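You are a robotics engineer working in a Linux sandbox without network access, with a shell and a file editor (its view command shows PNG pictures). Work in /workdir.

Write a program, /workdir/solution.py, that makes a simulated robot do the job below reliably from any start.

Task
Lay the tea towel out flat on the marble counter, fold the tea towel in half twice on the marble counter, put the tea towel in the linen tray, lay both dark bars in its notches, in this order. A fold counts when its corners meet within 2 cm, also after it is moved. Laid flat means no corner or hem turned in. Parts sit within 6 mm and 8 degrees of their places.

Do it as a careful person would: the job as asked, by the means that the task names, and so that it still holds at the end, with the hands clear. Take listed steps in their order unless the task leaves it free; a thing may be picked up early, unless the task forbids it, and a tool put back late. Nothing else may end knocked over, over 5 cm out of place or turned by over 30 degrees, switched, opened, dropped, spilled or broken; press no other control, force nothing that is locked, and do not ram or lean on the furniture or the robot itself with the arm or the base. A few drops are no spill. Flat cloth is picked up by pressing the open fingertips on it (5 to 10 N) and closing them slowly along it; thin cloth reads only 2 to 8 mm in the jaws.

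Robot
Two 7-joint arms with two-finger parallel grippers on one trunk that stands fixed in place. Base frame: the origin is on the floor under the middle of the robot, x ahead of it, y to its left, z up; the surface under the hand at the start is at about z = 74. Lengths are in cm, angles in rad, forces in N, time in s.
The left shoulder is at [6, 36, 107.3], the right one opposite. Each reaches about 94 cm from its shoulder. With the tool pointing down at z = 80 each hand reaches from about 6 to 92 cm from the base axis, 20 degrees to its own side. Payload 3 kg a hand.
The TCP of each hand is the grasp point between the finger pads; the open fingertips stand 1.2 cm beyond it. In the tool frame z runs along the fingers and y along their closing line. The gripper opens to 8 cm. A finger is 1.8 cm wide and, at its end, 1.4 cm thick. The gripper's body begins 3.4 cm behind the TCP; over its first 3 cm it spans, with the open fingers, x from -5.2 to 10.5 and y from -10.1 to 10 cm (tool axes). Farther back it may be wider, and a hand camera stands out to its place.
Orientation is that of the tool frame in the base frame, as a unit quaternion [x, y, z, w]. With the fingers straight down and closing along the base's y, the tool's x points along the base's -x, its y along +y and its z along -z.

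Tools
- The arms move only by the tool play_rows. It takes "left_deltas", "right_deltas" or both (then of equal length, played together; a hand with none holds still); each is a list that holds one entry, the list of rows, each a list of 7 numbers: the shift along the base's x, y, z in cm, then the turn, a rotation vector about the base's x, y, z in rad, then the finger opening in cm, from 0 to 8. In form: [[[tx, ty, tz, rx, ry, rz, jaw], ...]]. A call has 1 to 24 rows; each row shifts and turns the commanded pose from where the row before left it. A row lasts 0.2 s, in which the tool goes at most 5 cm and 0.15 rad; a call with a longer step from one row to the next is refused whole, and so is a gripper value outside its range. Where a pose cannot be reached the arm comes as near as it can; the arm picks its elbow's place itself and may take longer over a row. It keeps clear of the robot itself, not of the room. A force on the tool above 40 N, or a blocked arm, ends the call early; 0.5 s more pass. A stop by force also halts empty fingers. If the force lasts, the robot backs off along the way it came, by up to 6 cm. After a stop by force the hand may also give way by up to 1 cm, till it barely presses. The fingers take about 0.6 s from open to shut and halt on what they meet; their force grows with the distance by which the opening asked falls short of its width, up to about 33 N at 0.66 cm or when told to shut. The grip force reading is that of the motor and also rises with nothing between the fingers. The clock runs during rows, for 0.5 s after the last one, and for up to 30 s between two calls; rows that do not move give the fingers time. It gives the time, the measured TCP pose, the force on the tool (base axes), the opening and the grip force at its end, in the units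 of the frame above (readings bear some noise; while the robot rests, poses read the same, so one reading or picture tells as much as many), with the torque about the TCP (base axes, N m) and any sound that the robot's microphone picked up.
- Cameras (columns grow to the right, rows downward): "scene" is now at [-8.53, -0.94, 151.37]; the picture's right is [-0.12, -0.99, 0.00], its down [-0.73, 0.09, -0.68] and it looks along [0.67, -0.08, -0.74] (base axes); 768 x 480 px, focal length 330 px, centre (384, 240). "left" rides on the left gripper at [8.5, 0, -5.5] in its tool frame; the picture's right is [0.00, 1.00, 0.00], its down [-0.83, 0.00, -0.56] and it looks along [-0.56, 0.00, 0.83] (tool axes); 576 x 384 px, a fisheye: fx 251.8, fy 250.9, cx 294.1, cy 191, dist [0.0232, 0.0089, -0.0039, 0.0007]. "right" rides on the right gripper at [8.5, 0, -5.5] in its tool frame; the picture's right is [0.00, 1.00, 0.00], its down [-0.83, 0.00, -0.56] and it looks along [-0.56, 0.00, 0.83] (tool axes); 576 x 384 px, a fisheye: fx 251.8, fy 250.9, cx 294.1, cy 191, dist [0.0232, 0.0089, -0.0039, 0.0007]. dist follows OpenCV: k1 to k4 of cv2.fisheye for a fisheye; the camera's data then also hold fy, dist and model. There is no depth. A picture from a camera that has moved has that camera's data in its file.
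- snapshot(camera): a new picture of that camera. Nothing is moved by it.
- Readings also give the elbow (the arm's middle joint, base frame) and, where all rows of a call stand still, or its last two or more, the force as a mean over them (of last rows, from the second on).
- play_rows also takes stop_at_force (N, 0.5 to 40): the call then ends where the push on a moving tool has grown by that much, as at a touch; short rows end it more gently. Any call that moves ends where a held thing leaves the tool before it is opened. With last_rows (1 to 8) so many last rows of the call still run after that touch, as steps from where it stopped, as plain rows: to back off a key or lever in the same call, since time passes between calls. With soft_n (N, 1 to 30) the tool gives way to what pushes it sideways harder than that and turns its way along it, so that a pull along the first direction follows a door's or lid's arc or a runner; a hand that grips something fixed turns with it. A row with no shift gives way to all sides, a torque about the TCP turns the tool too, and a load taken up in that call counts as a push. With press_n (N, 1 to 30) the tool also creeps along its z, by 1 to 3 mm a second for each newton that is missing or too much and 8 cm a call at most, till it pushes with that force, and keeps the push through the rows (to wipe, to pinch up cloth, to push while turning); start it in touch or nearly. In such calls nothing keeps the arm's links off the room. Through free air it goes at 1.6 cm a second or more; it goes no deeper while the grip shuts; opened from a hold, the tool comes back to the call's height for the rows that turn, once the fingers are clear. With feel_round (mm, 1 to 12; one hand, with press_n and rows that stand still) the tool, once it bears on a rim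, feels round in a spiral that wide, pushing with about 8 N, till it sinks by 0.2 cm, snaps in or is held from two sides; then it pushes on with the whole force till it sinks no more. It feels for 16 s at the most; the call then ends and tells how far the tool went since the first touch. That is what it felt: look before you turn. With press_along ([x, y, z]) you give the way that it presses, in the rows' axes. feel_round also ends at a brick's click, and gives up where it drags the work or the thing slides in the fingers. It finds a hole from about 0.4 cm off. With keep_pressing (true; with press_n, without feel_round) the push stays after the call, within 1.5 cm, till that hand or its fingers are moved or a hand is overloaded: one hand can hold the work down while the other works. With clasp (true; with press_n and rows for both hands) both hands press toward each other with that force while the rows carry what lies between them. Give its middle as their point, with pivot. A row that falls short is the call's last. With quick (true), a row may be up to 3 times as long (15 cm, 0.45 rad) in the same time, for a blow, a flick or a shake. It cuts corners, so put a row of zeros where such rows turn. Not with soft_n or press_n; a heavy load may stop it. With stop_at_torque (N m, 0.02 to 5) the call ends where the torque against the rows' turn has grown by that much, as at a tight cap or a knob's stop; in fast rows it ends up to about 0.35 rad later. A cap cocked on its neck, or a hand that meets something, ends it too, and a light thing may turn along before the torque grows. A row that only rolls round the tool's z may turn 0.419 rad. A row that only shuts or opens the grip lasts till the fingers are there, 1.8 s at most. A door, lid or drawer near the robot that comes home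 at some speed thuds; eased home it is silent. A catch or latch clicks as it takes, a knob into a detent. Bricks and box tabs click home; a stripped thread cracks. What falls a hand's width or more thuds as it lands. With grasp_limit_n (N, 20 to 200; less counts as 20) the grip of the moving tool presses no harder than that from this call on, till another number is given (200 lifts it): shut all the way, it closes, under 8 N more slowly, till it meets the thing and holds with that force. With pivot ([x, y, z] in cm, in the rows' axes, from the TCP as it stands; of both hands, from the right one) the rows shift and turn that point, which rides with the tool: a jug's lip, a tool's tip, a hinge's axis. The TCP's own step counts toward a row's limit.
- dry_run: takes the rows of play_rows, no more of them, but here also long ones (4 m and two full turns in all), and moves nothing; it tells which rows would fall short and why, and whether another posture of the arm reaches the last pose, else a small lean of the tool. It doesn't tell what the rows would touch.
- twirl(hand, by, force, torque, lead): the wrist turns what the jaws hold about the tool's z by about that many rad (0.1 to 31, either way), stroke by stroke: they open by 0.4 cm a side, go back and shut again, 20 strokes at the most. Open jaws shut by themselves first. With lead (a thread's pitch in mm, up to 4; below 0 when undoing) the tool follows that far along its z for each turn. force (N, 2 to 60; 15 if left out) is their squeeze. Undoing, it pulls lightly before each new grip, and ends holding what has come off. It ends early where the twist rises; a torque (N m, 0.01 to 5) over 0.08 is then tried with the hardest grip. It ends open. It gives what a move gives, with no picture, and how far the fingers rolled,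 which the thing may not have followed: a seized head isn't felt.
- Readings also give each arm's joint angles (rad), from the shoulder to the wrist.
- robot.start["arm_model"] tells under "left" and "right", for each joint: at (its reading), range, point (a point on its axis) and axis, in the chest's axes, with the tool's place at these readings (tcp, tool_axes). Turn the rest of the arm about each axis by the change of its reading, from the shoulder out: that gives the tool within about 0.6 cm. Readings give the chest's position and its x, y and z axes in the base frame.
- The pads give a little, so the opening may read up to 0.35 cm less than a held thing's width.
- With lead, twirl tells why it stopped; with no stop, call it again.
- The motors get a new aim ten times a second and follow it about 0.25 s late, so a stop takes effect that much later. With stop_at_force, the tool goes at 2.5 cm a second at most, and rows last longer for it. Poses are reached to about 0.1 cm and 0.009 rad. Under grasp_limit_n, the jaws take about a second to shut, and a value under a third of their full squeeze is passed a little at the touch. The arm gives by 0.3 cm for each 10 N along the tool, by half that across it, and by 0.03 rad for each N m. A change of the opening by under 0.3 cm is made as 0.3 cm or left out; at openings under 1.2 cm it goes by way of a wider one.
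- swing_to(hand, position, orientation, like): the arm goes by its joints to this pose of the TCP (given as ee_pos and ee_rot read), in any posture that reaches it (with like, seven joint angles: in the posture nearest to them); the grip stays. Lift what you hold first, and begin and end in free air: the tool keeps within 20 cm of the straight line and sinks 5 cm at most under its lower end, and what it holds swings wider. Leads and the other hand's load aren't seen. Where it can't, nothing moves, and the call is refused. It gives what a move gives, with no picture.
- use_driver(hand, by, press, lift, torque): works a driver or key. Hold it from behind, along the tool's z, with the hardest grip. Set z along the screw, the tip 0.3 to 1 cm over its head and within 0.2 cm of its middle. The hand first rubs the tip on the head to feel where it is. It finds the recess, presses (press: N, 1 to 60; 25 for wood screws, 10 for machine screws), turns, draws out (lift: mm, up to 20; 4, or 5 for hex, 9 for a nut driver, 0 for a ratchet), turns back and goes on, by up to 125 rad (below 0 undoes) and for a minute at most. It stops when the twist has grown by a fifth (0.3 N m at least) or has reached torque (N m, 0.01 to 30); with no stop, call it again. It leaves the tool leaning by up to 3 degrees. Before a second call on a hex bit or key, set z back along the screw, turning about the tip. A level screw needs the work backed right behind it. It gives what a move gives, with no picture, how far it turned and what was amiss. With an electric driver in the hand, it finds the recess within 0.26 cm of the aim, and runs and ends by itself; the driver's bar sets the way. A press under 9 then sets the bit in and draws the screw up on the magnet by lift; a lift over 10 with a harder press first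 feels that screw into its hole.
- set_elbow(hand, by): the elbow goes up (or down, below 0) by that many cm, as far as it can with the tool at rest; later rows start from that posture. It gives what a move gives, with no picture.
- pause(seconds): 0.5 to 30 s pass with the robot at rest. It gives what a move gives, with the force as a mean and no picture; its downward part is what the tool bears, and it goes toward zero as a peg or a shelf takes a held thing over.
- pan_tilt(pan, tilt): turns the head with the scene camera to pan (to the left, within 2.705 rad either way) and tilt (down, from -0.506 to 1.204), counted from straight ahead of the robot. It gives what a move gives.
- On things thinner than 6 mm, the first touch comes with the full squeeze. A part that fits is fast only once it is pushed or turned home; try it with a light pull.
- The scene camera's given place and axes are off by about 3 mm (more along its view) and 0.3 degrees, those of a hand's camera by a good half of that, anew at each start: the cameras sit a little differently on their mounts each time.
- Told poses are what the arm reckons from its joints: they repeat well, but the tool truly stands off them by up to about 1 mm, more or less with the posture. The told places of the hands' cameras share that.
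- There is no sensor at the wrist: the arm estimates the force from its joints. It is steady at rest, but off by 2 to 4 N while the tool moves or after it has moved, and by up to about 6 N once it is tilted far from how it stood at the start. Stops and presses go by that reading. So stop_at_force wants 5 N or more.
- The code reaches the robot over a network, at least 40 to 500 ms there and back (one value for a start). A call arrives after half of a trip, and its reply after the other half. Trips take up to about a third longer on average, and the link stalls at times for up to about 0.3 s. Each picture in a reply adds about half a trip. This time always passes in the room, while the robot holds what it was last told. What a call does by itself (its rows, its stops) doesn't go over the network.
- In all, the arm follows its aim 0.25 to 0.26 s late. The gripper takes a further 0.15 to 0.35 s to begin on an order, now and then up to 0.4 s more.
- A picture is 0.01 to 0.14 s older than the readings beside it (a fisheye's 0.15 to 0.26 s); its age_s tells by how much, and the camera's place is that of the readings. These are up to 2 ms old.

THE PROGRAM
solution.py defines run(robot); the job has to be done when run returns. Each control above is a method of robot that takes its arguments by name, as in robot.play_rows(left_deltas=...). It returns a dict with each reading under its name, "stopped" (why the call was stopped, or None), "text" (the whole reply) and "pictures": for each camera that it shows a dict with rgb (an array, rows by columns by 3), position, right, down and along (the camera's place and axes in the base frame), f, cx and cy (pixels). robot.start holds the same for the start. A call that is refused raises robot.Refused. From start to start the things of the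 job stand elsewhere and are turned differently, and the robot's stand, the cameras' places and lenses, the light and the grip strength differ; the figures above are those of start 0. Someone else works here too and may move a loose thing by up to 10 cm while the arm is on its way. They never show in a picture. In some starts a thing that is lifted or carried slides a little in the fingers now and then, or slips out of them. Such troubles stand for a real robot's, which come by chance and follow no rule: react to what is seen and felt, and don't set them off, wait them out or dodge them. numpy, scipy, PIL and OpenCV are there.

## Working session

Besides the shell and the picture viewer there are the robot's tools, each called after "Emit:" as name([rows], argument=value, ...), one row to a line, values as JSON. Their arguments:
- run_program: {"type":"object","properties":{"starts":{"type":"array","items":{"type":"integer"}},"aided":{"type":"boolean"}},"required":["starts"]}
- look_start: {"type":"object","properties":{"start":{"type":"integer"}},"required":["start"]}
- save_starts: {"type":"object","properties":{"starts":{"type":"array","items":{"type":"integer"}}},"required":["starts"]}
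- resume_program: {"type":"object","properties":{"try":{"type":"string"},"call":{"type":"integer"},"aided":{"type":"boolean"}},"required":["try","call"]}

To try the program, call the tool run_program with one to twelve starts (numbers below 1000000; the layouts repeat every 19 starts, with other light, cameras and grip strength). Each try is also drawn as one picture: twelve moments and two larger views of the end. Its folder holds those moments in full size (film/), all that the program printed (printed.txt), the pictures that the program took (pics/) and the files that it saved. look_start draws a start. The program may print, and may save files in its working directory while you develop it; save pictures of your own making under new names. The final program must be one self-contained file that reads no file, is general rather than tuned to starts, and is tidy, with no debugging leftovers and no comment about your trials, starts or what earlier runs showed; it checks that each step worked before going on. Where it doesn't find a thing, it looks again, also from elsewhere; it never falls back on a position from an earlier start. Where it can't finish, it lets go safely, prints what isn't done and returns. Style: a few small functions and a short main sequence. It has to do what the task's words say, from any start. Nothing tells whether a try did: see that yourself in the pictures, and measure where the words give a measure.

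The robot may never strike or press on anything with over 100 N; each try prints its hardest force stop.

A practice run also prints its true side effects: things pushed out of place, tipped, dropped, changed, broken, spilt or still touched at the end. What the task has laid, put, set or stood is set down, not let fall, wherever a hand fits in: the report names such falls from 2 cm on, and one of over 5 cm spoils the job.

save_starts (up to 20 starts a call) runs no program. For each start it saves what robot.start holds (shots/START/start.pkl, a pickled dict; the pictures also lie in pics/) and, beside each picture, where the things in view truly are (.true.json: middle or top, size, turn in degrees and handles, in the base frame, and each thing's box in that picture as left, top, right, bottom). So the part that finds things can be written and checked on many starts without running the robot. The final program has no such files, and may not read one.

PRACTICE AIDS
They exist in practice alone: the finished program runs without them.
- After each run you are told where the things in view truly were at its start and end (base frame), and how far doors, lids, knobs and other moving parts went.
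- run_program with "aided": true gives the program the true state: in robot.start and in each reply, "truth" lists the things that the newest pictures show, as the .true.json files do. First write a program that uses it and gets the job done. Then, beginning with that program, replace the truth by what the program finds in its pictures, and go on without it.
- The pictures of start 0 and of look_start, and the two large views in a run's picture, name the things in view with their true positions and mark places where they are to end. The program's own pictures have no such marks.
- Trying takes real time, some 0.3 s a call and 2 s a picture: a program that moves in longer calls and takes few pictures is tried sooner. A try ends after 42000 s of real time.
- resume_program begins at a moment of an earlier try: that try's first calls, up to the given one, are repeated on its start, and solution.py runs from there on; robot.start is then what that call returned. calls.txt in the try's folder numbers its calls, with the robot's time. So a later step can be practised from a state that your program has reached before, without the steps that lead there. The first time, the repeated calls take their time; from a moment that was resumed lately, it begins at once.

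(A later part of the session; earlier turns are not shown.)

```bash
cd /workdir && cat src/p0_head.py src/p5_fold.py
```

```text
"""Spread a tea towel, fold it twice, put it in the linen tray and lay two bars across it.

Lengths are in cm and angles in degrees, in the robot's base frame.
"""
from collections import namedtuple
from contextlib import suppress
from itertools import product, takewhile

import cv2
import numpy as np
from scipy import ndimage
from scipy.optimize import least_squares, minimize
from scipy.spatial.distance import pdist
from scipy.spatial.transform import Rotation

TOP = 74.0                      # height of the counter
TOUCH = 75.4                    # TCP height with the fingertips on cloth
LONG, SHORT = 45.0, 35.0        # the towel's sides
STRIPE = 1.765                  # width of its stripes
PUSH = 10                       # N with which the fingertips bear on cloth
CLEAR = 0.10                    # the worst misfit of a corner that lies open
INSET = 1.7                     # a corner is pinched this far along its hem
SPAN = 41.2                     # between the hands when they hold a long hem taut
SKEW = 1.9                      # of the spread towel, with which its layers come out even
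DROP = 16.2                     # from a hand that holds the first fold to the hems
DIAGONAL = 38                   # angle between its diagonal and its long sides
TRAY = (28.0, 22.8)             # outer size of the tray
RIM, END_WALL = 78.6, 77.3      # heights of its notched walls and of its end walls
NOTCH, NOTCH_FLOOR = 6.0, 77.3  # how far the notches lie from its middle, and their height
BAR = (24.4, 1.6)               # length and thickness of a bar
GRIP_HEIGHT = 1.5               # of the TCP over a held bar's underside
TRIES, ROUNDS = 8, 14           # fresh starts with the towel, and rounds of looking and acting in a step
PATIENCE = 3000                 # seconds after which the towel is given up
NEAREST, FARTHEST = 38.0, 88.0  # the hands move freely only between these values of x
CRAMPED, REACH = 40.0, 76.0     # and pinch well only between these distances from their shoulders
HANDS = ("left", "right")
SIDE = {"left": 1, "right": -1}
SHOULDER = {"left": np.array([6, 36, 107.3]), "right": np.array([6, -36, 107.3])}
MID_YAW = {"left": -65, "right": 35}    # the middle of each wrist's turning range
POSTURE = [0, 0, 0, 2.3, 0, 1, 0]       # joint angles with the elbow up
DOWN = Rotation.from_quat([0, 1, 0, 0])


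class Trouble(Exception):
    """A step did not work out."""


def unit(v):
    return np.asarray(v, float) / np.linalg.norm(v)


def way(angle):
    return np.array([np.cos(np.radians(angle)), np.sin(np.radians(angle))])


def heading(v):
    return np.degrees(np.arctan2(v[1], v[0]))


def left_of(v):
    return np.array([-v[1], v[0]])


# ---------------------------------------------------------------- folding

def hem_middle(sheet, side):
    """Where the left (1) or the right (-1) short hem is pinched for the first fold."""
    at, behind = sheet.at([side * (LONG / 2 - 2.5)] * 2, np.array([0, 4]) + 0.1 * side - 0.1)
    return Edge(at, -side * left_of(unit(behind - at)), np.zeros(2))


def fold_once(arms, site, sheet):
    """Lift the towel by the middles of its short hems and lay it down doubled, with its open side to the robot.

    Its hems come up over the counter's edge, which keeps their corners from turning under.
    """
    arms.jaw.update(left=4.8, right=4.8)
    arms.move(**{hand: [over(hand, hem_middle(sheet, side), z) for z in (92, 88)] for hand, side in SIDE.items()})
    arms.pinch(4.8, **{hand: hem_middle(fit_end(Cloth(arms.look(hand), site), sheet, side), side) for hand, side in SIDE.items()})
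    left, right = arms.at("left"), arms.at("right")
    span, edge, x = np.linalg.norm(left - right), site.front, site.front + 20.5
    arms.move(step=3, **abreast(site.lane, span, ((left[0] + right[0]) / 2, 94), (edge - 4, 94)))
    arms.rest(1)
    arms.move(step=2.5, **abreast(site.lane, span, (edge - 4, 89.5), (edge + 3, 89.5), (edge + 10, 87, 10),
                                  (x - 6, 81, 25), (x - 3.5, 77.7, 25), (x, 77.6, 25)))


def swing_path(left, right, shift):
    """The way from the fold's left end round the front to its right end, which it misses by a shift."""
    middle, half = (left + right) / 2, np.linalg.norm(left - right) / 2
    arc = ((0, 0.975, 5, 10), (25, 0.9, 8, 2), (60, 0.85, 10, 0), (110, 0.85, 10, -4), (140, 0.9, 8, -14),
           (160, 0.965, 5.5, -21), (179, 1.015, 3.8, -25))
    return [pose(middle + share * half * way(90 + turn) + shift * min(turn / 160, 1), TOP + height, turn - 90, lean)
            for turn, share, height, lean in arc]


def see_corners(arms, site, z):
    """A plan of the place where the corners are to meet, taken while the left hand holds the towel."""
    with suppress(Trouble):
        arms.move(right=[pose((max(site.front + 6, NEAREST), site.lane - 36), 97, 0)])
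    cloth = see_cloth(arms, site, "right", z)
    arms.move(right=[parked(site, "right")])
    return cloth


def with_mate(corner, fold):
    """A corner, and the one that is as much too short as it is too long for a fold held at that place."""
    return np.array([corner, (2 * (fold[0] - DROP) - corner[0], corner[1])])


def fold_again(arms, site, reds, slack):
    """Let go of the fold's right end and swing its left end on to it, once more if it lands well off.

    Tell whether the corners meet within the slack. If they do not, this fold is opened again.
    """
    left, right = arms.at("left")[:2], arms.at("right")[:2]
    arms.release(6, "right")
    lower = with_mate(outermost(see_corners(arms, site, TOP + 0.3)) + 0.2, right)
    shift, back = np.array([0.25, -0.65]), []
    for _ in range(2):
        path = swing_path(left, right, shift)
        arms.move(step=2.5, left=back + path[3 * bool(back):])
        cloth = see_corners(arms, site, TOP + 0.8)
        top = fit_top(cloth, reds, outermost(cloth))
        upper = with_mate(top.at(LONG / 2, SHORT / 2) - 0.35, arms.at("left"))
        meet = top.misfit < 0.075 and pdist(np.vstack([lower, upper, outermost(cloth) + 0.1])).max() < slack
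        miss = lower.mean(0) - upper.mean(0)
        if meet or np.linalg.norm(miss) < 0.9:
            break
        shift, back = shift + np.clip(0.85 * miss, -1.5, 1.5), path[-2:1:-1]
    if not meet:
        arms.move(step=2.5, left=path[-2::-1] + [pose(left, TOP + 3.8, -90, 25)])
    arms.release(6, "left")
    return meet


def unfold(arms, site, reds):
    """Pinch the once folded towel's top layer by its corners and lay the towel out again."""
    top = fit_flap(overview(arms, site), reds)
    edges = {hand: Edge(top.at(side * (LONG / 2 - INSET), 3 - SHORT / 2), way(-90 * side), np.zeros(2))
             for hand, side in SIDE.items()}
    arms.move(**{hand: [over(hand, edge, 92)] for hand, edge in edges.items()})
    arms.pinch(4.2, **edges)
    lay_flat(arms, site)


# ---------------------------------------------------------------- into the tray

def see_pack(arms, site, hand, at, inward, z=TOP + 0.7):
    """A plan of the twice folded towel and its corners, as seen looking inward from its short open end."""
    cloth = view(arms, site, hand, at, z + 24, z)
    return cloth, check_size(in_order(outline(cloth, site.front + 0.9), inward), SHORT / 2, LONG / 2, 2.5)


def pat(arms, hand, quad, z):
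    """Press the tips of the folded towel's open corners flat, where they lie at the level z."""
    inward = unit(quad[2] - quad[0])
    arms.stroke(PUSH, 0, **{hand: [pose(quad[0] + 1.2 * inward, TOUCH + z - TOP, heading(inward) - 90 * SIDE[hand])]})


def see_tray(arms, site, looks=0):
    """The tray's pose and the picture that shows it, from other places after many looks."""
    arms.jaw["right"] = 8
    for x, y in np.roll([(11, -86), (11, -78), (11, -94), (20, -86)], -max(looks - 4, 0), 0):
        arms.move(right=[pose((site.front + x, site.left + y), 106, 0)])
        pic = arms.look("right")
        for tray in find_boxes(pic, site, TRAY_BOX):
            return tray, pic
    raise Trouble("the tray does not show")


def slide_to_edge(arms, site, quad, overhang):
    """Turn and slide the folded towel till its open corner stands out over the counter's edge; give its corners."""
    goal = np.array([site.front - overhang - 0.3, site.lane - 9])
    for slack in (0.6, 0.6, 0.7, 0.9):
        corner, inward = quad[0], unit(quad[2] - quad[0])
        turn = heading(inward) / 2
        if abs(corner[0] - site.front + overhang) < slack and abs(turn) < 7 * slack:
            return quad
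        arms.stroke(8, 8, left=(pose(corner + 12 * inward, TOUCH, turn), pose(goal + 12 * way(0), TOUCH, -turn)))
        _, quad = see_pack(arms, site, "left", goal + 14 * way(0), way(DIAGONAL))
    raise Trouble("the towel does not slide to the edge")


def scoop_pose(site, y, back, down, width):
    """The pose with the lower fingertip so far back and down from the counter's edge, and the upper one over the cloth.

    The hand lies as flat as the trunk lets it.
    """
    lean = np.clip(3.5 * (site.front - max(back, 1.9) - 18), 25, 65)
    fingers, upward = way(lean - 90), way(lean)
    tip = np.array([site.front - back, TOP - min(down, max(width * upward[1] - 2.1, 0.3))])
    x, z = tip - 1.2 * fingers + width / 2 * upward
    return pose((x, y), z, 90, lean)


def take_corners(arms, site, y):
    """Scoop the overhanging corners up with the lower finger, and lift the towel if the grip has all four."""
    scoop = np.array([(1.0, 4.4, 8), (1.1, 3.4, 7), (1.5, 2.3, 6), (1.9, 1.3, 5), (1.9, 0.5, 4),
                      (1.2, 0.3, 3.4), (0.6, 0.2, 2.8), (0.6, 0, 2), (0.6, -0.1, 1.4)])
    entry, path = scoop_pose(site, y, 4.5, 4.4, 8), [scoop_pose(site, y, *row) for row in scoop]
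    at = lambda x, z, lean: pose((site.front + x, y), z, 90, lean)
    arms.jaw["right"] = 8
    arms.move(left=[parked(site, "left")] * 2, right=[at(8, 94, 0), raised(entry, 82)])
    arms.move(step=2, right=[entry, path[0]])
    arms.play({"right": np.c_[np.diff(path, axis=0)[:, :3], np.zeros((len(path) - 1, 3)), scoop[1:, 2]]})
    arms.grip(0, "right")
    if arms.opening("right") < 0.37:
        arms.grip(4, "right")
        arms.move(step=2, right=[raised(entry, 82)])
        arms.move(right=[at(8, 94, 0), parked(site, "right")])
        return False
    arms.move(step=2.5, right=[at(0, 81, path[0][4] - 10), at(5, 93, 20), at(14, 104, 0)])
    return True


def put_in_tray(arms, site):
    """Lift the folded towel by its corners and lay it down along its diagonal, into a near corner of the tray."""
    _, quad = see_pack(arms, site, "left", (site.front + 12, site.lane - 11), way(90))
    pat(arms, "left", quad, TOP + 0.3)
    for overhang in (4, 5, 4):
        quad = slide_to_edge(arms, site, quad, overhang)
        tray, _ = see_tray(arms, site)
        if take_corners(arms, site, quad[0, 1]):
            break
    else:
        raise Trouble("the grip misses the corners")
    toward = tray.angle - DIAGONAL
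    at = lambda ahead, aside, z, lean=0: pose(tray.at + ahead * way(toward) + aside * way(toward + 90), z, toward + 90, lean)
    arms.move(step=3, right=[at(15.5, 0, 105.5)])
    arms.rest(1)
    arms.move(step=2, right=[at(15, 0, 102), at(15, 0, 99), at(11.5, -1.5, 93), at(3.5, -3.5, 86), at(-3.5, -2.5, 82, 15)])
    arms.feel(10, right=[at(-9, -0.5, 79.4, 20)])
    arms.release(4, "right")


def check_stowed(arms, site):
    """Make sure that the towel lies neatly folded in the tray, and pat its corners down."""
    tray, _ = see_tray(arms, site)
    cloth, quad = see_pack(arms, site, "right", tray.at - (2, 0), way(tray.angle), TOP + 1.5)
    if np.linalg.norm(quad.mean(0) - tray.at) > 3.5 or fit_pack(cloth, quad).misfit > 0.09:
        raise Trouble("the towel does not lie neatly in the tray")
    pat(arms, "right", quad, TOP + 1.1)


def stow_towel(arms, site):
    """Spread the towel, fold it twice and put it in the tray, starting over where a step goes wrong."""
    for done in arms.attempts(TRIES):
        try:
            sheet = spread(arms, site)
            fold_once(arms, site, sheet)
            if fold_again(arms, site, sheet.reds, 1.5 + 0.08 * done):
                put_in_tray(arms, site)
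                return check_stowed(arms, site)
            print("Opening the towel again: its corners do not meet")
            unfold(arms, site, sheet.reds)
        except Trouble as trouble:
            print("Starting over with the towel:", trouble)
            put_down(arms, site)
    raise Trouble("the towel is not folded and in the tray, and no bar is laid")
```

```bash
cd /workdir && cat src/p4_towel.py
```

```text
# ---------------------------------------------------------------- finding the way about

Site = namedtuple("Site", "front left back lane")


def first_sight(arms):
    for tilt in (0.85, 0.7, 1.0, 0.85):
        counter = find_counter(arms.look("scene"))
        if counter:
            return counter
        arms.robot.pan_tilt(pan=0, tilt=tilt)
    raise Trouble("the marble counter does not show")


def look_with_both(arms, x, y, z):
    arms.move(left=[pose((x, y + 22), z, 0)], right=[pose((x, y - 22), z, 0)])
    arms.rest(0.5)
    return [arms.look(hand) for hand in HANDS]


def survey(arms):
    """The marble's edges, how far back it is free, and the y of the middle of the towel's place."""
    rough = first_sight(arms)
    fronts = [seen.front for seen in map(find_counter, look_with_both(arms, rough.front + 11, rough.left - 50, 107))
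              if seen and abs(seen.front - rough.front - 1.5) < 2.5]
    counter = Counter(max(fronts, default=rough.front + 1.5) + 0.25, rough.left)
    card = find_card(look_with_both(arms, counter.front + 23, counter.left - 46, 116), counter)
    lane = np.clip(counter.left - 34, 8, 21)
    back = min([counter.front + 45] + [x for x, y in card if y > lane - 24])
    return Site(*counter, max(back, counter.front + 30), lane)


def parked(site, hand):
    return pose((site.front + 10, site.lane + {"left": 26, "right": -44}[hand]), 104, 0)


def see_cloth(arms, site, hand, z=TOP + 0.1):
    cloth = Cloth(arms.look(hand), site, z)
    if cloth.mask.sum() < 60 * cloth.res ** 2:
        raise Trouble("the towel does not show")
    return cloth


def view(arms, site, hand, at, height, z=TOP + 0.1):
    """The towel at the level z, as one hand's camera sees it from over a place."""
    arms.jaw[hand] = 1.5
    arms.move(**{hand: [pose((max(at[0], NEAREST), at[1]), height, 0)]})
    return see_cloth(arms, site, hand, z)


def overview(arms, site):
    """The towel as seen from over its place, or else from over the tray."""
    arms.move(right=[parked(site, "right")])
    with suppress(Trouble):
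        cloth = view(arms, site, "left", (site.front + 12, site.lane + 2), 107)
        if cloth.points(cloth.mask)[:, 1].mean() > site.lane - 28:
            return cloth
    arms.move(left=[parked(site, "left")])
    return view(arms, site, "right", (site.front + 12, site.lane - 44), 107)


def abreast(y, span, *points):
    """Paths for both hands, facing each other, through points (x, z) or (x, z, tilt of the fingers toward the robot)."""
    return {hand: [pose((x, y + side * span / 2), z, -90 * side, side * sum(tilt)) for x, z, *tilt in points]
            for hand, side in SIDE.items()}


def put_down(arms, site):
    """Lift what cloth the hands hold clear of the counter's edge, lower it on to the counter and take them away."""
    apart = arms.at("left") - arms.at("right")
    if np.linalg.norm(apart) < 22:
        arms.grip(4, "left")
        arms.shift(left=[*14 * unit(apart[:2]), 3])
    laden = [hand for hand in HANDS if arms.holds(hand) and (arms.at(hand)[2] > 80 or arms.at(hand)[0] < site.front)]
    idle = [hand for hand in HANDS if hand not in laden]
    if idle:
        with suppress(Trouble):
            arms.release(4, *idle)
            arms.move(**{hand: [parked(site, hand)] for hand in idle})
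    if laden:
        high, paths = 128 if idle else 110, {}
        shift = site.lane - np.mean([arms.at(hand)[1] - 6 * SIDE[hand] for hand in laden])
        for hand in laden:
            x, y, _, yaw = arms.aloft(hand, high)[:4]
            paths[hand] = [pose((min(x, site.front + 28), y), high, yaw),
                           *(pose((site.front + 16, y + shift), z, yaw) for z in (high, 81))]
        with suppress(Trouble):
            arms.move(step=3, **paths)
        with suppress(Trouble):
            arms.release(4, *laden)


# ---------------------------------------------------------------- spreading the towel

def slide(arms, width, **ways):
    """Press on the cloth at one point and slide it to another; near the shoulder, bend the wrist so that it does not judder."""
    pitch = {hand: np.clip(2.5 * (min(reach(hand, at) for at in points) - 48), -20, 0) for hand, points in ways.items()}
    arms.stroke(PUSH, width, **{hand: [pose(at, TOUCH, 0, 0, pitch[hand]) for at in points] for hand, points in ways.items()})


def long_edge(corner):
    """The point of the long hem that is pinched to hold a corner."""
    across = left_of(corner.long)
    return Edge(corner.at + INSET * corner.long, corner.long, across * np.sign(across @ corner.short))


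def handed(corner, hand):
    """The corner with that hem taken as its long one which the hand would hold at the front of the flat towel."""
    if (left_of(corner.long) @ corner.short > 0) == (hand == "left"):
        return corner
    return corner._replace(long=corner.short, short=corner.long)


def can_pinch(site, hand, corner):
    spot = over(hand, long_edge(handed(corner, hand)), TOUCH)
    return (reach(hand, spot) < 80 and abs(spot[3] - MID_YAW[hand]) < 155
            and site.front - 1.5 < spot[0] < site.back - 9)


def draw_in(arms, site, hand, corner):
    """Slide a corner inward if it lies too near the shoulder, or so near the counter's edge that a finger would miss the top."""
    edge = long_edge(corner)
    lack = site.front + 0.3 - (edge.at - 2 * edge.inward)[0]
    shift = (lack + 1.5) * way(0) * (lack > 0)
    while reach(hand, edge.at + shift) < CRAMPED:
        shift += 2 * way(-50 * SIDE[hand])
    if shift.any():
        x, y = corner.at + 5 * unit(corner.long + corner.short)
        at = np.array([max(x, site.front + 2), y])
        slide(arms, 0, **{hand: (at, at + shift)})
    return corner._replace(at=corner.at + shift)


def pinch_corner(arms, site, hand, corner):
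    """Hover over a corner and pinch it if it lies open in a close picture; tell whether it did."""
    corner = draw_in(arms, site, hand, handed(corner, hand))
    arms.jaw[hand] = 6
    arms.move(**{hand: [over(hand, long_edge(corner), z) for z in (max(arms.at(hand)[2] - 8, 88), 87)]})
    for again in (handed(c, hand) for c in find_corners(Cloth(arms.look(hand), site), CLEAR)):
        if np.linalg.norm(again.at - corner.at) < 4 and again.long @ corner.long > 0.7:
            arms.pinch(4.8, **{hand: long_edge(again)})
            return True
    return False


def pinch_tip(arms, hand, cloth, outward):
    """Pinch the part of the towel that stands out farthest in a direction, from its sides so that it gets no dog-ear."""
    along = way(MID_YAW[hand] + (heading(outward) - MID_YAW[hand] + 90) % 180 - 90)
    edge = Edge(tip_of(cloth, outward)[0], along, np.zeros(2))
    arms.move(**{hand: [over(hand, edge, max(arms.at(hand)[2] - 8, 92))]})
    arms.pinch(5.4, **{hand: edge})


def pinch_flap(arms, site, cloth):
    """Pinch one of the narrowest tips of the towel's outline with the left hand."""
    tips = [(outward, *tip_of(cloth, outward)) for outward in map(way, range(0, 360, 15))]
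    tips = [(area * np.random.uniform(1, 1.5), outward) for outward, (x, y), area in tips
            if site.front + 3 < x < site.back - 9 and site.lane - 24 < y < site.left - 3]
    if not tips:
        return fetch_towel(arms, site, cloth)
    pinch_tip(arms, "left", cloth, min(tips, key=lambda tip: tip[0])[1])


def fetch_towel(arms, site, cloth):
    """Pinch a towel that has strayed from its place anywhere, to bring it back."""
    points = cloth.points(~cloth.grown(~cloth.mask, 3) & (cloth.x > site.front + 1))
    if not len(points):
        raise Trouble("the towel is out of reach")
    at = points[np.argmin(np.linalg.norm(points - points.mean(0) - np.random.normal(0, 2, 2), axis=1))]
    hand = "left" if at[1] > site.lane - 20 else "right"
    arms.move(**{other: [pose((max(at[0], NEAREST), at[1]), 100, 0) if other == hand else parked(site, other)] for other in HANDS})
    arms.pinch(6, **{hand: Edge(at, way(0), np.zeros(2))})
    arms.rise(hand)
    raise Trouble("the towel has to come back to its place")


def trail(arms, site, path):
    """Hang the towel from the left hand and draw it along the counter, so that its lowest corner trails behind.

    The path holds points (y, z), with y counted from where it ends. The towel hangs free at the second one.
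    """
    x = site.front + 13
    end = min(site.left - 4, site.lane + 28, np.sqrt(REACH ** 2 - x ** 2) - 3)
    spots = [pose((x, end + y), z, -90) for y, z in path]
    arms.move(left=[pose((x, arms.at("left")[1]), 104, arms.here("left")[3]), *spots[:2]], right=[parked(site, "right")] * 3)
    arms.rest(1)
    arms.move(step=3, left=spots[2:])


def pinch_tail(arms, site):
    """Trail the towel, lower down if it hangs short, and pinch its end with the right hand."""
    for path in (((-39, 138), (-54, 136), (-50, 132), (-21, 122), (0, 101)),
                 ((-25, 118), (-40, 114), (-37, 107), (-18, 94), (0, 80))):
        trail(arms, site, path)
        head = arms.at("left")[1]
        for _ in range(3):
            cloth = view(arms, site, "right", (site.front + 11, head - 42), 102)
            if head - tip_of(cloth, way(-90))[0][1] < 19:
                break
            with suppress(Trouble):
                pinch_tip(arms, "right", cloth, way(-90))
                return arms.rise("right", z=82)
    raise Trouble("the towel does not trail")


def lay_diagonal(arms, site):
    """Stretch the towel, held by opposite corners, and lay it as a triangle whose free corners point at the robot."""
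    y, span = min(site.lane + 29, site.left - 5) - 25, np.clip(np.linalg.norm(arms.at("left") - arms.at("right")), 27.5, 46)
    near, far = site.front - 3, min(site.front + 30, site.back - 7)
    tilt = max(3 * (NEAREST - 2 - near), 0)
    arms.move(**abreast(y, span, (site.front + 10, 108), (near, 106, tilt)))
    arms.feel(8, **abreast(y, 51, (near, 106, tilt)))
    span = arms.at("left")[1] - arms.at("right")[1] - 2
    arms.move(step=2.5, **abreast(y, span, (near, 100, tilt), (near + 7, 96, tilt / 2), (far, 84)))
    arms.release(4, "right")


def pinch_mate(arms, site):
    """Pinch the triangle's free corner that shares a long hem with the one in the left hand, if it lies on top."""
    held = arms.at("left")[:2]
    cloth = view(arms, site, "right", (site.front + 9, held[1] - 36), 101)
    for corner in (handed(c, "right") for c in find_corners(cloth, CLEAR)):
        hem = held - corner.at
        if (SHORT + 0.5 < np.linalg.norm(hem) < LONG + 1 and hem[0] > 7 and unit(hem) @ corner.long > 0.8
                and can_pinch(site, "right", corner) and lies_on_top(cloth, corner)):
            return pinch_corner(arms, site, "right", corner)
    return False


def lay_flat(arms, site):
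    """Hang the towel by its long hem and lay it down toward the robot."""
    arms.rise(*HANDS, z=84)
    arms.move(**abreast(site.lane, 35, (site.front + 14, 115)))
    arms.feel(10, **abreast(site.lane, SPAN, (site.front + 14, 115)))
    span = arms.at("left")[1] - arms.at("right")[1]
    if span < 38:
        raise Trouble("the hands hold no long hem")
    x = min(np.clip(site.back + 2.5, site.front + 37.5, site.front + 42), FARTHEST)
    tilt = np.interp(x, (FARTHEST - 6, FARTHEST), (-10, -25))
    arms.move(step=3, **abreast(site.lane, span, (x, 113, tilt), (x, 110.5, tilt)))
    arms.rest(1.5)
    arms.move(step=3.5, **abreast(site.lane, span, (x - 8, 105.5, tilt), (x - 33.5, 79.8),
                                  (min(x - 33.5, front_line(site) + 4), 79.8)))
    arms.release(5, *HANDS)


def front_line(site):
    """The x at which the spread towel's near hem belongs: behind the counter's edge if there is room for that."""
    return np.clip(site.back - SHORT - 0.5, site.front - 2.5, max(site.front + 1.5, NEAREST - 2))


def slide_sheet(arms, site, points, x):
    """Press on the spread towel at two points and slide them till they lie abreast at x."""
    goals = np.c_[[x, x], site.lane + np.array([0.5, -0.5]) * np.linalg.norm(points[0] - points[1])]
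    slide(arms, 8, **dict(zip(HANDS, zip(points, goals))))


def smooth(arms, site, sheet):
    """Slide the towel till its near hem hangs over the counter's edge and falls open, and draw it back."""
    x, hem = max(site.front + 2, NEAREST), site.front - 7
    slide_sheet(arms, site, sheet.at([14, -14], [x - hem - SHORT / 2] * 2), x)
    depth = min(30, site.back - 5 - front_line(site))
    slide_sheet(arms, site, np.array([(hem + depth, site.lane + y) for y in (14, -14)]), front_line(site) + depth)


def square_up(arms, site, sheet):
    """Slide the spread towel on to its place."""
    depth = 9 if sheet_corners(sheet)[:2, 0].mean() > front_line(site) + 2 else min(28, site.back - 6 - front_line(site))
    slide_sheet(arms, site, sheet.at([14, -14], [depth - SHORT / 2] * 2), front_line(site) + depth + 0.5)


def unskew(arms, site, sheet, by):
    """Stretch the spread towel's shorter diagonal, so that its far hem goes so far to the left."""
    depth = min(SHORT - 4, site.back - 6 - sheet_corners(sheet)[:2, 0].mean())
    left, right = sheet.at([LONG / 2 - 4, 4 - LONG / 2], np.array([depth, 4])[::1 if by > 0 else -1] - SHORT / 2)
    pull = (0.5 + 0.5 * abs(by)) * unit(left - right)
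    slide(arms, 0, left=(left, left + pull), right=(right, right - pull))


def spread_by_corner(arms, site, cloth):
    """From one corner, get the one opposite, then the other end of its long hem, and lay the towel down.

    Where a corner does not show, the towel is left stretched out, which brings others to light.
    """
    corners = [c for c in find_corners(cloth, CLEAR + 0.02) if can_pinch(site, "left", c) and c.at[1] > site.lane - 20]
    corners.sort(key=lambda c: c.misfit + 0.02 * (handed(c, "left") is not c) + 0.002 * (c.at[0] - c.at[1])
                 + 0.004 * max(CRAMPED - reach("left", c.at), 0))
    arms.move(right=[arms.aloft("right", 95), parked(site, "right")])
    by_corner = any(pinch_corner(arms, site, "left", corner) for corner in corners[:3])
    if not by_corner:
        pinch_flap(arms, site, overview(arms, site))
    pinch_tail(arms, site)
    lay_diagonal(arms, site)
    if by_corner and pinch_mate(arms, site):
        lay_flat(arms, site)
    else:
        arms.release(4, "left")


def in_place(site, sheet):
    near = sheet_corners(sheet)[:2]
    behind = near[:, 0] - front_line(site)
    return -1.8 < behind.min() and behind.max() < 7 and np.ptp(behind) < 5 and abs(near[:, 1].mean() - site.lane) < 6


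def spread(arms, site):
    """Lay the towel out flat, and give how it lies."""
    remedies = pulls = 0
    squeezed = max(front_line(site) + SHORT - site.back, 0)
    for done in arms.attempts(ROUNDS):
        cloth, sheet = overview(arms, site), None
        for hand in HANDS:
            arms.untwist(hand)
        with suppress(Trouble):
            sheet = fit_sheet(cloth, site)
        uneven = sheet and unevenness(cloth, sheet, site.front + 0.5, pulls) > 1 + min(0.08 * done, 0.5) + 0.25 * squeezed
        try:
            if not sheet or sheet.misfit > 0.14 or (uneven and remedies > 1):
                remedies = pulls = 0
                spread_by_corner(arms, site, cloth)
            elif uneven:
                remedies, pulls = remedies + 1, 0
                smooth(arms, site, sheet)
            elif not in_place(site, sheet):
                square_up(arms, site, sheet)
            elif abs(skew(sheet) - SKEW) > 0.5 and pulls < 2:
                pulls += 1
                unskew(arms, site, sheet, SKEW - skew(sheet))
            else:
                return sheet
        except Trouble as trouble:
            print("Spreading the towel again:", trouble)
            put_down(arms, site)
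    raise Trouble("the towel is not laid flat")
```

```bash
cd /workdir && cat src/p1_see.py
```

```text
# ---------------------------------------------------------------- seeing

def project(pic, points):
    """Pixel columns and rows of base-frame points."""
    d = points - np.asarray(pic["position"])
    x, y, z = d @ pic["right"], d @ pic["down"], d @ pic["along"]
    r = np.maximum(np.hypot(x, y), 1e-9)
    t = np.arctan2(r, z)
    if "dist" in pic:
        t = t * (1 + sum(k * t ** (2 * i + 2) for i, k in enumerate(pic["dist"])))
    else:
        t = np.tan(np.minimum(t, 1.5))
    return pic["cx"] + pic["f"] * t * x / r, pic["cy"] + pic.get("fy", pic["f"]) * t * y / r


def marble_white(rgb):
    """The log colour of the marble: the brightest large part of a picture."""
    rgb = cv2.blur(rgb.astype("f"), (5, 5))[:260].reshape(-1, 3)
    rgb = rgb[rgb.max(1) < 250]
    least = rgb.min(1)
    return np.log(np.median(rgb[least > np.percentile(least, 88)], 0) + 2)


def balanced(pic, white):
    """The picture with its log colours against the marble's."""
    return {**pic, "log": (np.log(cv2.GaussianBlur(pic["rgb"].astype("f"), (0, 0), 0.6) + 2) - white).astype("f")}


def colours(pic, points):
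    """Brightness, redness and yellowness at a grid of points, and which of them are in view."""
    u, v = project(pic, points)
    r, g, b = np.moveaxis(cv2.remap(pic["log"], u.astype("f"), v.astype("f"), cv2.INTER_LINEAR), -1, 0)
    rows, cols = pic["log"].shape[:2]
    seen = (u > 1) & (u < cols - 2) & (v > 1) & (v < rows - 2)
    if "dist" in pic:
        seen &= (np.hypot(u - pic["cx"], v - pic["cy"]) < 280) & (v < 325)
    return g, r - g, g - b, seen


class Plan:
    """A picture laid out on a level plane, with rows along x and columns along y."""

    def __init__(self, pic, low, high, z=TOP + 0.1, res=5):
        self.low, self.res = np.array(low, float), res
        self.x, self.y = np.meshgrid(*[np.arange(a, b, 1 / res) for a, b in zip(low, high)], indexing="ij")
        points = np.stack([self.x, self.y, np.full_like(self.x, z)], -1)
        self.light, self.red, self.yellow, self.seen = colours(pic, points)

    def at(self, image, points):
        return ndimage.map_coordinates(image, ((points - self.low) * self.res).T, order=1, mode="nearest")

    def points(self, mask):
        return np.stack([self.x[mask], self.y[mask]], -1)

    def grown(self, mask, width):
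        n = int(width * self.res) | 1
        return cv2.dilate(mask.astype("u1"), cv2.getStructuringElement(cv2.MORPH_ELLIPSE, (n, n))) > 0

    def opened(self, mask, width):
        return self.grown(~self.grown(~mask, width), width)

    def closed(self, mask, width):
        return ~self.opened(~mask, width)


def largest(mask):
    labels, count = ndimage.label(mask)
    return labels == 1 + np.argmax(np.bincount(labels.ravel(), minlength=2)[1:]) if count else mask


class Cloth(Plan):
    """A plan of the towel: tone runs from 0 (no cloth) to 1 (red check), mask is its outline."""

    def __init__(self, pic, counter, z=TOP + 0.1):
        super().__init__(pic, (counter.front - 10, counter.left - 110), (counter.front + 50, counter.left + 6), z)
        beside = (self.x < counter.front + 0.3) | (self.y > counter.left - 0.3)
        checks = self.opened((self.red > 0.55) & (self.yellow < 0.25) & self.seen & ~beside, 0.5)
        near = self.grown(largest(self.grown(checks, 5)), 4.5)
        tint = self.red + 0.8 * self.yellow
        marble = (self.seen & ~near & ~beside & (np.abs(tint) < 0.15) & (self.light > -1.2)).astype("f")
        spread = lambda image: cv2.GaussianBlur(image, (0, 0), 4 * self.res)
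        tint = tint - spread(tint * marble) / (spread(marble) + 1e-4)
        self.tone = (np.log1p(np.clip(tint, 0, 1) / 0.1) / np.log1p(10)).astype("f")
        dull = self.light + self.red < np.where(beside, -0.5, -1.0)
        other = ((self.yellow > np.where(beside, 0.14, 0.2)) | dull) & (self.red < 0.7)
        self.tone[~self.seen | ~near | self.opened(other, 0.3)] = 0
        body = self.opened((self.tone > 0.36) & (self.red > self.yellow) & ~beside, 0.5)
        self.mask = ndimage.binary_fill_holes(largest(self.opened(self.closed(body, 2.4), 1.0)))


def check_pattern(p, q, reds, firsts=(1.32, 1.615)):
    """The tone at p along the long hem and q along the short hem from a corner.

    reds tells for both hems whether the first stripe across them is a red one.
    """
    a, b = [0.5 + (0.5 - red) * np.tanh(2.7 * np.sin(np.pi * (np.maximum(s, 0.5) - first) / STRIPE))
            for s, red, first in zip((p, q), reds, firsts)]
    inside = (1 + np.tanh(p / 0.2)) * (1 + np.tanh(q / 0.2)) / 4
    return inside * np.minimum(0.22 + 0.3 * (a + b) + 0.4 * a * b, 1)


def corner_weight(p, q):
    """How much each spot round a corner counts: most of all the bare marble next to it."""
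    edge = np.minimum(p, q)
    weight = (edge > -2) * (np.maximum(p, q) < 5.2) * np.exp(-(p * p + q * q) / 25) * np.where(edge < -0.3, 2, 1)
    return weight / weight.sum()


Corner = namedtuple("Corner", "at long short misfit")


def fit_corner(cloth, at, long, short, reds):
    """Refine a corner's place and the directions of its hems against the check pattern."""
    p, q = np.mgrid[-1.9:5.2:0.25, -1.9:5.2:0.25].reshape(2, -1)
    model, weight = check_pattern(p, q, reds), corner_weight(p, q)
    spots = lambda s: s[:2] + np.outer(p, s[2:4]) + np.outer(q, s[4:])

    def residual(s):
        error = cloth.at(cloth.tone, spots(s)) - model
        stretch = [np.hypot(*s[2:4]) - 1, np.hypot(*s[4:]) - 1, 0.15 * s[2:4] @ s[4:]]
        return np.r_[np.sqrt(weight) * (error - np.clip(weight @ error, -0.1, 0.1)), 0.3 * np.array(stretch)]

    s = least_squares(residual, np.r_[at, long, short], x_scale=[1, 1, .2, .2, .2, .2], max_nfev=25).x
    unseen = weight @ (1 - cloth.at(cloth.seen.astype("f"), spots(s)))
    return Corner(s[:2], unit(s[2:4]), unit(s[4:]), np.linalg.norm(residual(s)) + 0.3 * unseen)


def find_corners(cloth, limit):
    """The towel's corners that lie open on the marble, the clearest first."""
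    offsets = np.moveaxis(np.mgrid[-7:7.01:2 / cloth.res, -7:7.01:2 / cloth.res], 0, -1)
    small = cv2.GaussianBlur(cloth.tone, (0, 0), 1)[::2, ::2]
    blur = lambda image, kernel: cv2.filter2D(image, -1, kernel.astype("f"), borderType=cv2.BORDER_CONSTANT)
    hems = [np.array([way(a), way(a + span)]) for a in range(0, 360, 10) for span in (78, 98)]
    fits = []
    for reds in product((0, 1), repeat=2):
        errors = []
        for hem in hems:
            p, q = np.moveaxis(offsets @ np.linalg.inv(hem), -1, 0)
            model, weight = check_pattern(p, q, reds, (1.47, 1.47)), corner_weight(p, q)
            errors.append(blur(small ** 2, weight) - 2 * blur(small, weight * model) + (weight * model ** 2).sum())
        error, best = np.min(errors, 0), np.argmin(errors, 0)
        dips = np.argwhere((error == ndimage.minimum_filter(error, 5)) & (error < 0.035))
        for dip in sorted(dips, key=lambda d: error[tuple(d)])[:4]:
            at, (u, v) = cloth.low + dip * 2 / cloth.res, hems[best[tuple(dip)]]
            fits += [fit_corner(cloth, at, u, v, reds), fit_corner(cloth, at, v, u, reds[::-1])]
    corners = []
    for fit in sorted(fits, key=lambda c: c.misfit):
        if fit.misfit < limit and all(np.linalg.norm(fit.at - c.at) > 4 for c in corners):
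            corners.append(fit)
    return corners


def lies_on_top(cloth, corner):
    """Whether the checks run on unbroken along a corner's long hem, as they do where no other layer covers it."""
    def follow(reds):
        shape, misfits = np.r_[corner.at, corner.long, corner.short, np.zeros(4)], []
        for reach in range(6, 19, 3):
            p, q = np.mgrid[0.3:reach:0.3, 0.3:5:0.3].reshape(2, -1)
            model, basis = check_pattern(p, q, reds), np.c_[p ** 0, p, q, p * p / 100, p * q / 100]

            def residual(s):
                error = cloth.at(cloth.tone, basis @ s.reshape(5, 2)) - model
                stretch = np.array([np.hypot(*s[2:4]), np.hypot(*s[4:6])]) - 1
                return np.r_[(error - error.mean()) / np.sqrt(p.size), 0.3 * stretch, 0.02 * s[6:]]

            shape = least_squares(residual, shape, x_scale=[1, 1, .1, .1, .2, .2, 1, 1, 1, 1], max_nfev=15).x
            misfits.append(np.linalg.norm(residual(shape)))
        return misfits

    return min(map(follow, product((0, 1), repeat=2)))[-1] < 0.115


def tip_of(cloth, outward):
    """The middle of the towel 3 cm short of its farthest point in a direction, and the area of its last 5 cm."""
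    points = cloth.points(cloth.opened(cloth.mask, 2))
    depth = (points @ outward).max() - points @ outward
    band = points[np.abs(depth - 3) < 1]
    aside = np.abs((band - points[depth.argmin()]) @ left_of(outward))
    return band[aside < aside.min() + 6].mean(0), (depth < 5).sum() / cloth.res ** 2


def outermost(cloth):
    """How far the folded towel's layers reach toward the robot and to the right, at that corner."""
    points = cloth.points(cloth.mask)
    return np.percentile(points[np.linalg.norm(points - points[points.sum(1).argmin()], axis=1) < 6], 1, axis=0)


def outline(cloth, beyond=0.0):
    """The towel's corners, from straight lines along its four sides where they lie past x = beyond."""
    body = cloth.closed(cloth.mask, 6)
    rim = cloth.points(body & cloth.grown(~body, 0.6))
    box, lines = cv2.boxPoints(cv2.minAreaRect(rim.astype("f"))), []
    for a, b in zip(box, np.roll(box, -1, 0)):
        along, across = ((rim - (a + b) / 2) @ v for v in (unit(b - a), left_of(unit(b - a))))
        side = rim[(np.abs(along) < np.linalg.norm(b - a) / 2 - 2) & (np.abs(across) < 3.5) & (rim[:, 0] > beyond)]
        if len(side) < 10:
            raise Trouble("the towel is out of shape")
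        u, v, x, y = cv2.fitLine(side.astype("f"), cv2.DIST_L1, 0, 0.01, 0.001).ravel()
        lines.append([-v, u, v * x - u * y])
    meets = np.cross(lines, np.roll(lines, 1, 0)).astype(float)
    return meets[:, :2] / meets[:, 2:]


def in_order(quad, ahead):
    """A quadrangle's near left, near right, far right and far left corner, as seen looking along ahead."""
    ways = np.array([way(heading(ahead) + turn) for turn in (135, -135, -45, 45)])
    return quad[np.argmax(ways @ np.array([unit(corner - quad.mean(0)) for corner in quad]).T, 1)]


def sides(quad):
    return np.linalg.norm(quad - np.roll(quad, -1, 0), axis=1)


def check_size(quad, length, width, slack):
    if (np.abs(sides(quad) - [length, width] * 2).reshape(2, 2) > slack).any():
        raise Trouble("the towel is out of shape")
    return quad


Sheet = namedtuple("Sheet", "at misfit flaw reds")


def whole_pattern(p, q, reds):
    """The tone at p along the towel's length and q along its width from its middle."""
    a, b = [0.5 + (0.5 - red) * np.tanh(2.7 * np.sin(np.pi * s / STRIPE)) for s, red in zip((p, q), reds)]
    inside = (1 + np.tanh((LONG / 2 - np.abs(p)) / 0.2)) * (1 + np.tanh((SHORT / 2 - np.abs(q)) / 0.2)) / 4
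    return inside * np.minimum(0.22 + 0.3 * (a + b) + 0.4 * a * b, 1)


def fit_checks(cloth, guess, p, q, reds=None, front=0.0, back=np.inf):
    """Bend a grid of the towel's check pattern, from guessed places, on to the cloth between two values of x.

    The result gives the places of the pattern's points, the mean and the worst misfit, and which stripes are red.
    """
    terms = lambda p, q: np.polynomial.legendre.legvander2d(np.divide(p, LONG / 2), np.divide(q, SHORT / 2), (6, 5))
    basis, orders = terms(p, q).reshape(p.size, -1), np.add.outer(range(7), range(6)).ravel()

    def refine(shape, reds, order, blur):
        tone = cv2.GaussianBlur(cloth.tone, (0, 0), blur * cloth.res)
        model = ndimage.gaussian_filter(whole_pattern(p, q, reds), blur / 0.4).ravel()
        slopes, stiffness = np.gradient(tone, 1 / cloth.res), np.tile(np.where(orders > order, 1e6, 1 + orders ** 2 / 4), 2)
        for _ in range(12):
            spots = basis @ shape
            on_top = spots[:, 0] > front
            error = (model - cloth.at(tone, spots)) * on_top
            slope = np.hstack([basis * (cloth.at(s, spots) * on_top)[:, None] for s in slopes])
            shape = shape + np.linalg.solve(slope.T @ slope + np.diag(stiffness), slope.T @ error).reshape(2, -1).T
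        return error.std(), shape, reds, (error * (spots[:, 0] < back)).reshape(p.shape)

    start = np.linalg.lstsq(basis, guess(p.ravel(), q.ravel()), rcond=None)[0]
    fit = min((refine(start, these, 2, 0.5) for these in ([reds] if reds else product((0, 1), repeat=2))), key=lambda f: f[0])
    for order, blur in ((4, 0.5), (11, 0.2)):
        fit = refine(fit[1], fit[2], order, blur)
    misfit, shape, reds, error = fit
    flaw = np.sqrt(ndimage.gaussian_filter(error ** 2, 1.5).max())
    return Sheet(lambda p, q: (terms(p, q) @ shape).squeeze(), misfit, flaw, reds)


def even(middle, ways):
    """The places of a pattern that lies evenly, with the towel's middle at a place and p and q along two ways."""
    return lambda p, q: middle + np.c_[p, q] @ np.array(ways)


def fit_sheet(cloth, site):
    """The pattern of the spread towel, with p to the left and q to the back; a far hem with no room may be uneven."""
    quad = check_size(in_order(outline(cloth), way(0)), LONG, SHORT, 7)
    back, room = lengthwise(quad), site.back - site.front - SHORT + 1.5
    guess = even(np.average(quad, 0, (1, 1, 3, 3)) - SHORT / 4 * back, [(quad[3] - quad[2]) / LONG, back])
    return fit_checks(cloth, guess, *np.mgrid[-23.2:23.3:0.4, -18.2:18.3:0.4], None, site.front + 0.6, site.back + 2 * room)


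def fit_end(cloth, sheet, side):
    """The pattern along the spread towel's left (1) or right (-1) hem, refined in a close picture."""
    p, q = np.mgrid[13:23.3:0.4, -12:12.1:0.4]
    return fit_checks(cloth, sheet.at, side * p, q, sheet.reds)


def lengthwise(quad):
    """The way from a quadrangle's near side to its far one."""
    return unit(quad[2:].sum(0) - quad[:2].sum(0))


def fit_pack(cloth, quad):
    """The pattern of the twice folded towel's top layer, with p and q toward its near left corner."""
    ways = np.array([-lengthwise(quad), left_of(lengthwise(quad))])
    return fit_checks(cloth, even(quad.mean(0) - (LONG / 4, SHORT / 4) @ ways, ways), *np.mgrid[2:21.7:0.4, 2:16.5:0.4])


def fit_top(cloth, reds, outer):
    """The pattern of the twice folded towel's top layer, next to the outermost point of its open corner."""
    guess = even(outer + (SHORT / 2 + 0.4, LONG / 2 + 0.6), [way(-90), way(180)])
    return fit_checks(cloth, guess, *np.mgrid[13:22:0.4, 9:17:0.4], reds)


def fit_flap(cloth, reds):
    """The pattern of the once folded towel's top layer."""
    quad = check_size(in_order(outline(cloth), way(0)), LONG, SHORT / 2, 4)
    guess = even(quad[2:].mean(0), [unit(quad[3] - quad[2]), lengthwise(quad)])
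    return fit_checks(cloth, guess, *np.mgrid[-21.7:21.8:0.4, -15.5:-3:0.4], reds)


def inset_corners(inset):
    """The p and q of the near left, near right, far right and far left corner, so far inside of both hems."""
    return np.array([1, -1, -1, 1]) * (LONG / 2 - inset), np.array([-1, -1, 1, 1]) * (SHORT / 2 - inset)


def sheet_corners(sheet, inset=0.0):
    return sheet.at(*inset_corners(inset))


def skew(sheet):
    """How far the far hem lies to the left of the near one."""
    near_left, near_right, far_right, far_left = sheet_corners(sheet)
    excess = np.linalg.norm(near_right - far_left) - np.linalg.norm(near_left - far_right)
    return excess * np.hypot(LONG, SHORT) / LONG / 2


def unevenness(cloth, sheet, front, waves):
    """The worst sign of a crease, a turned-in corner or a turned-in hem: below 1 on a towel that lies flat.

    Each gentle wave that it is known to have may shorten its sides.
    """
    quad, tips = sheet_corners(sheet), 1.6 * sheet_corners(sheet, 3) - 0.6 * sheet_corners(sheet, 7)
    blunt = 6 * np.sqrt(2) - np.linalg.norm(quad - sheet_corners(sheet, 6), axis=1)
    bare = (1 - cloth.at(cloth.tone, tips) / whole_pattern(*inset_corners(0.6), sheet.reds)) * (tips[:, 0] > front)
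    return max(sheet.flaw / 0.26, *blunt / 0.85, *bare / 0.7, *([LONG, SHORT] * 2 - sides(quad) - 0.8 * waves))
```

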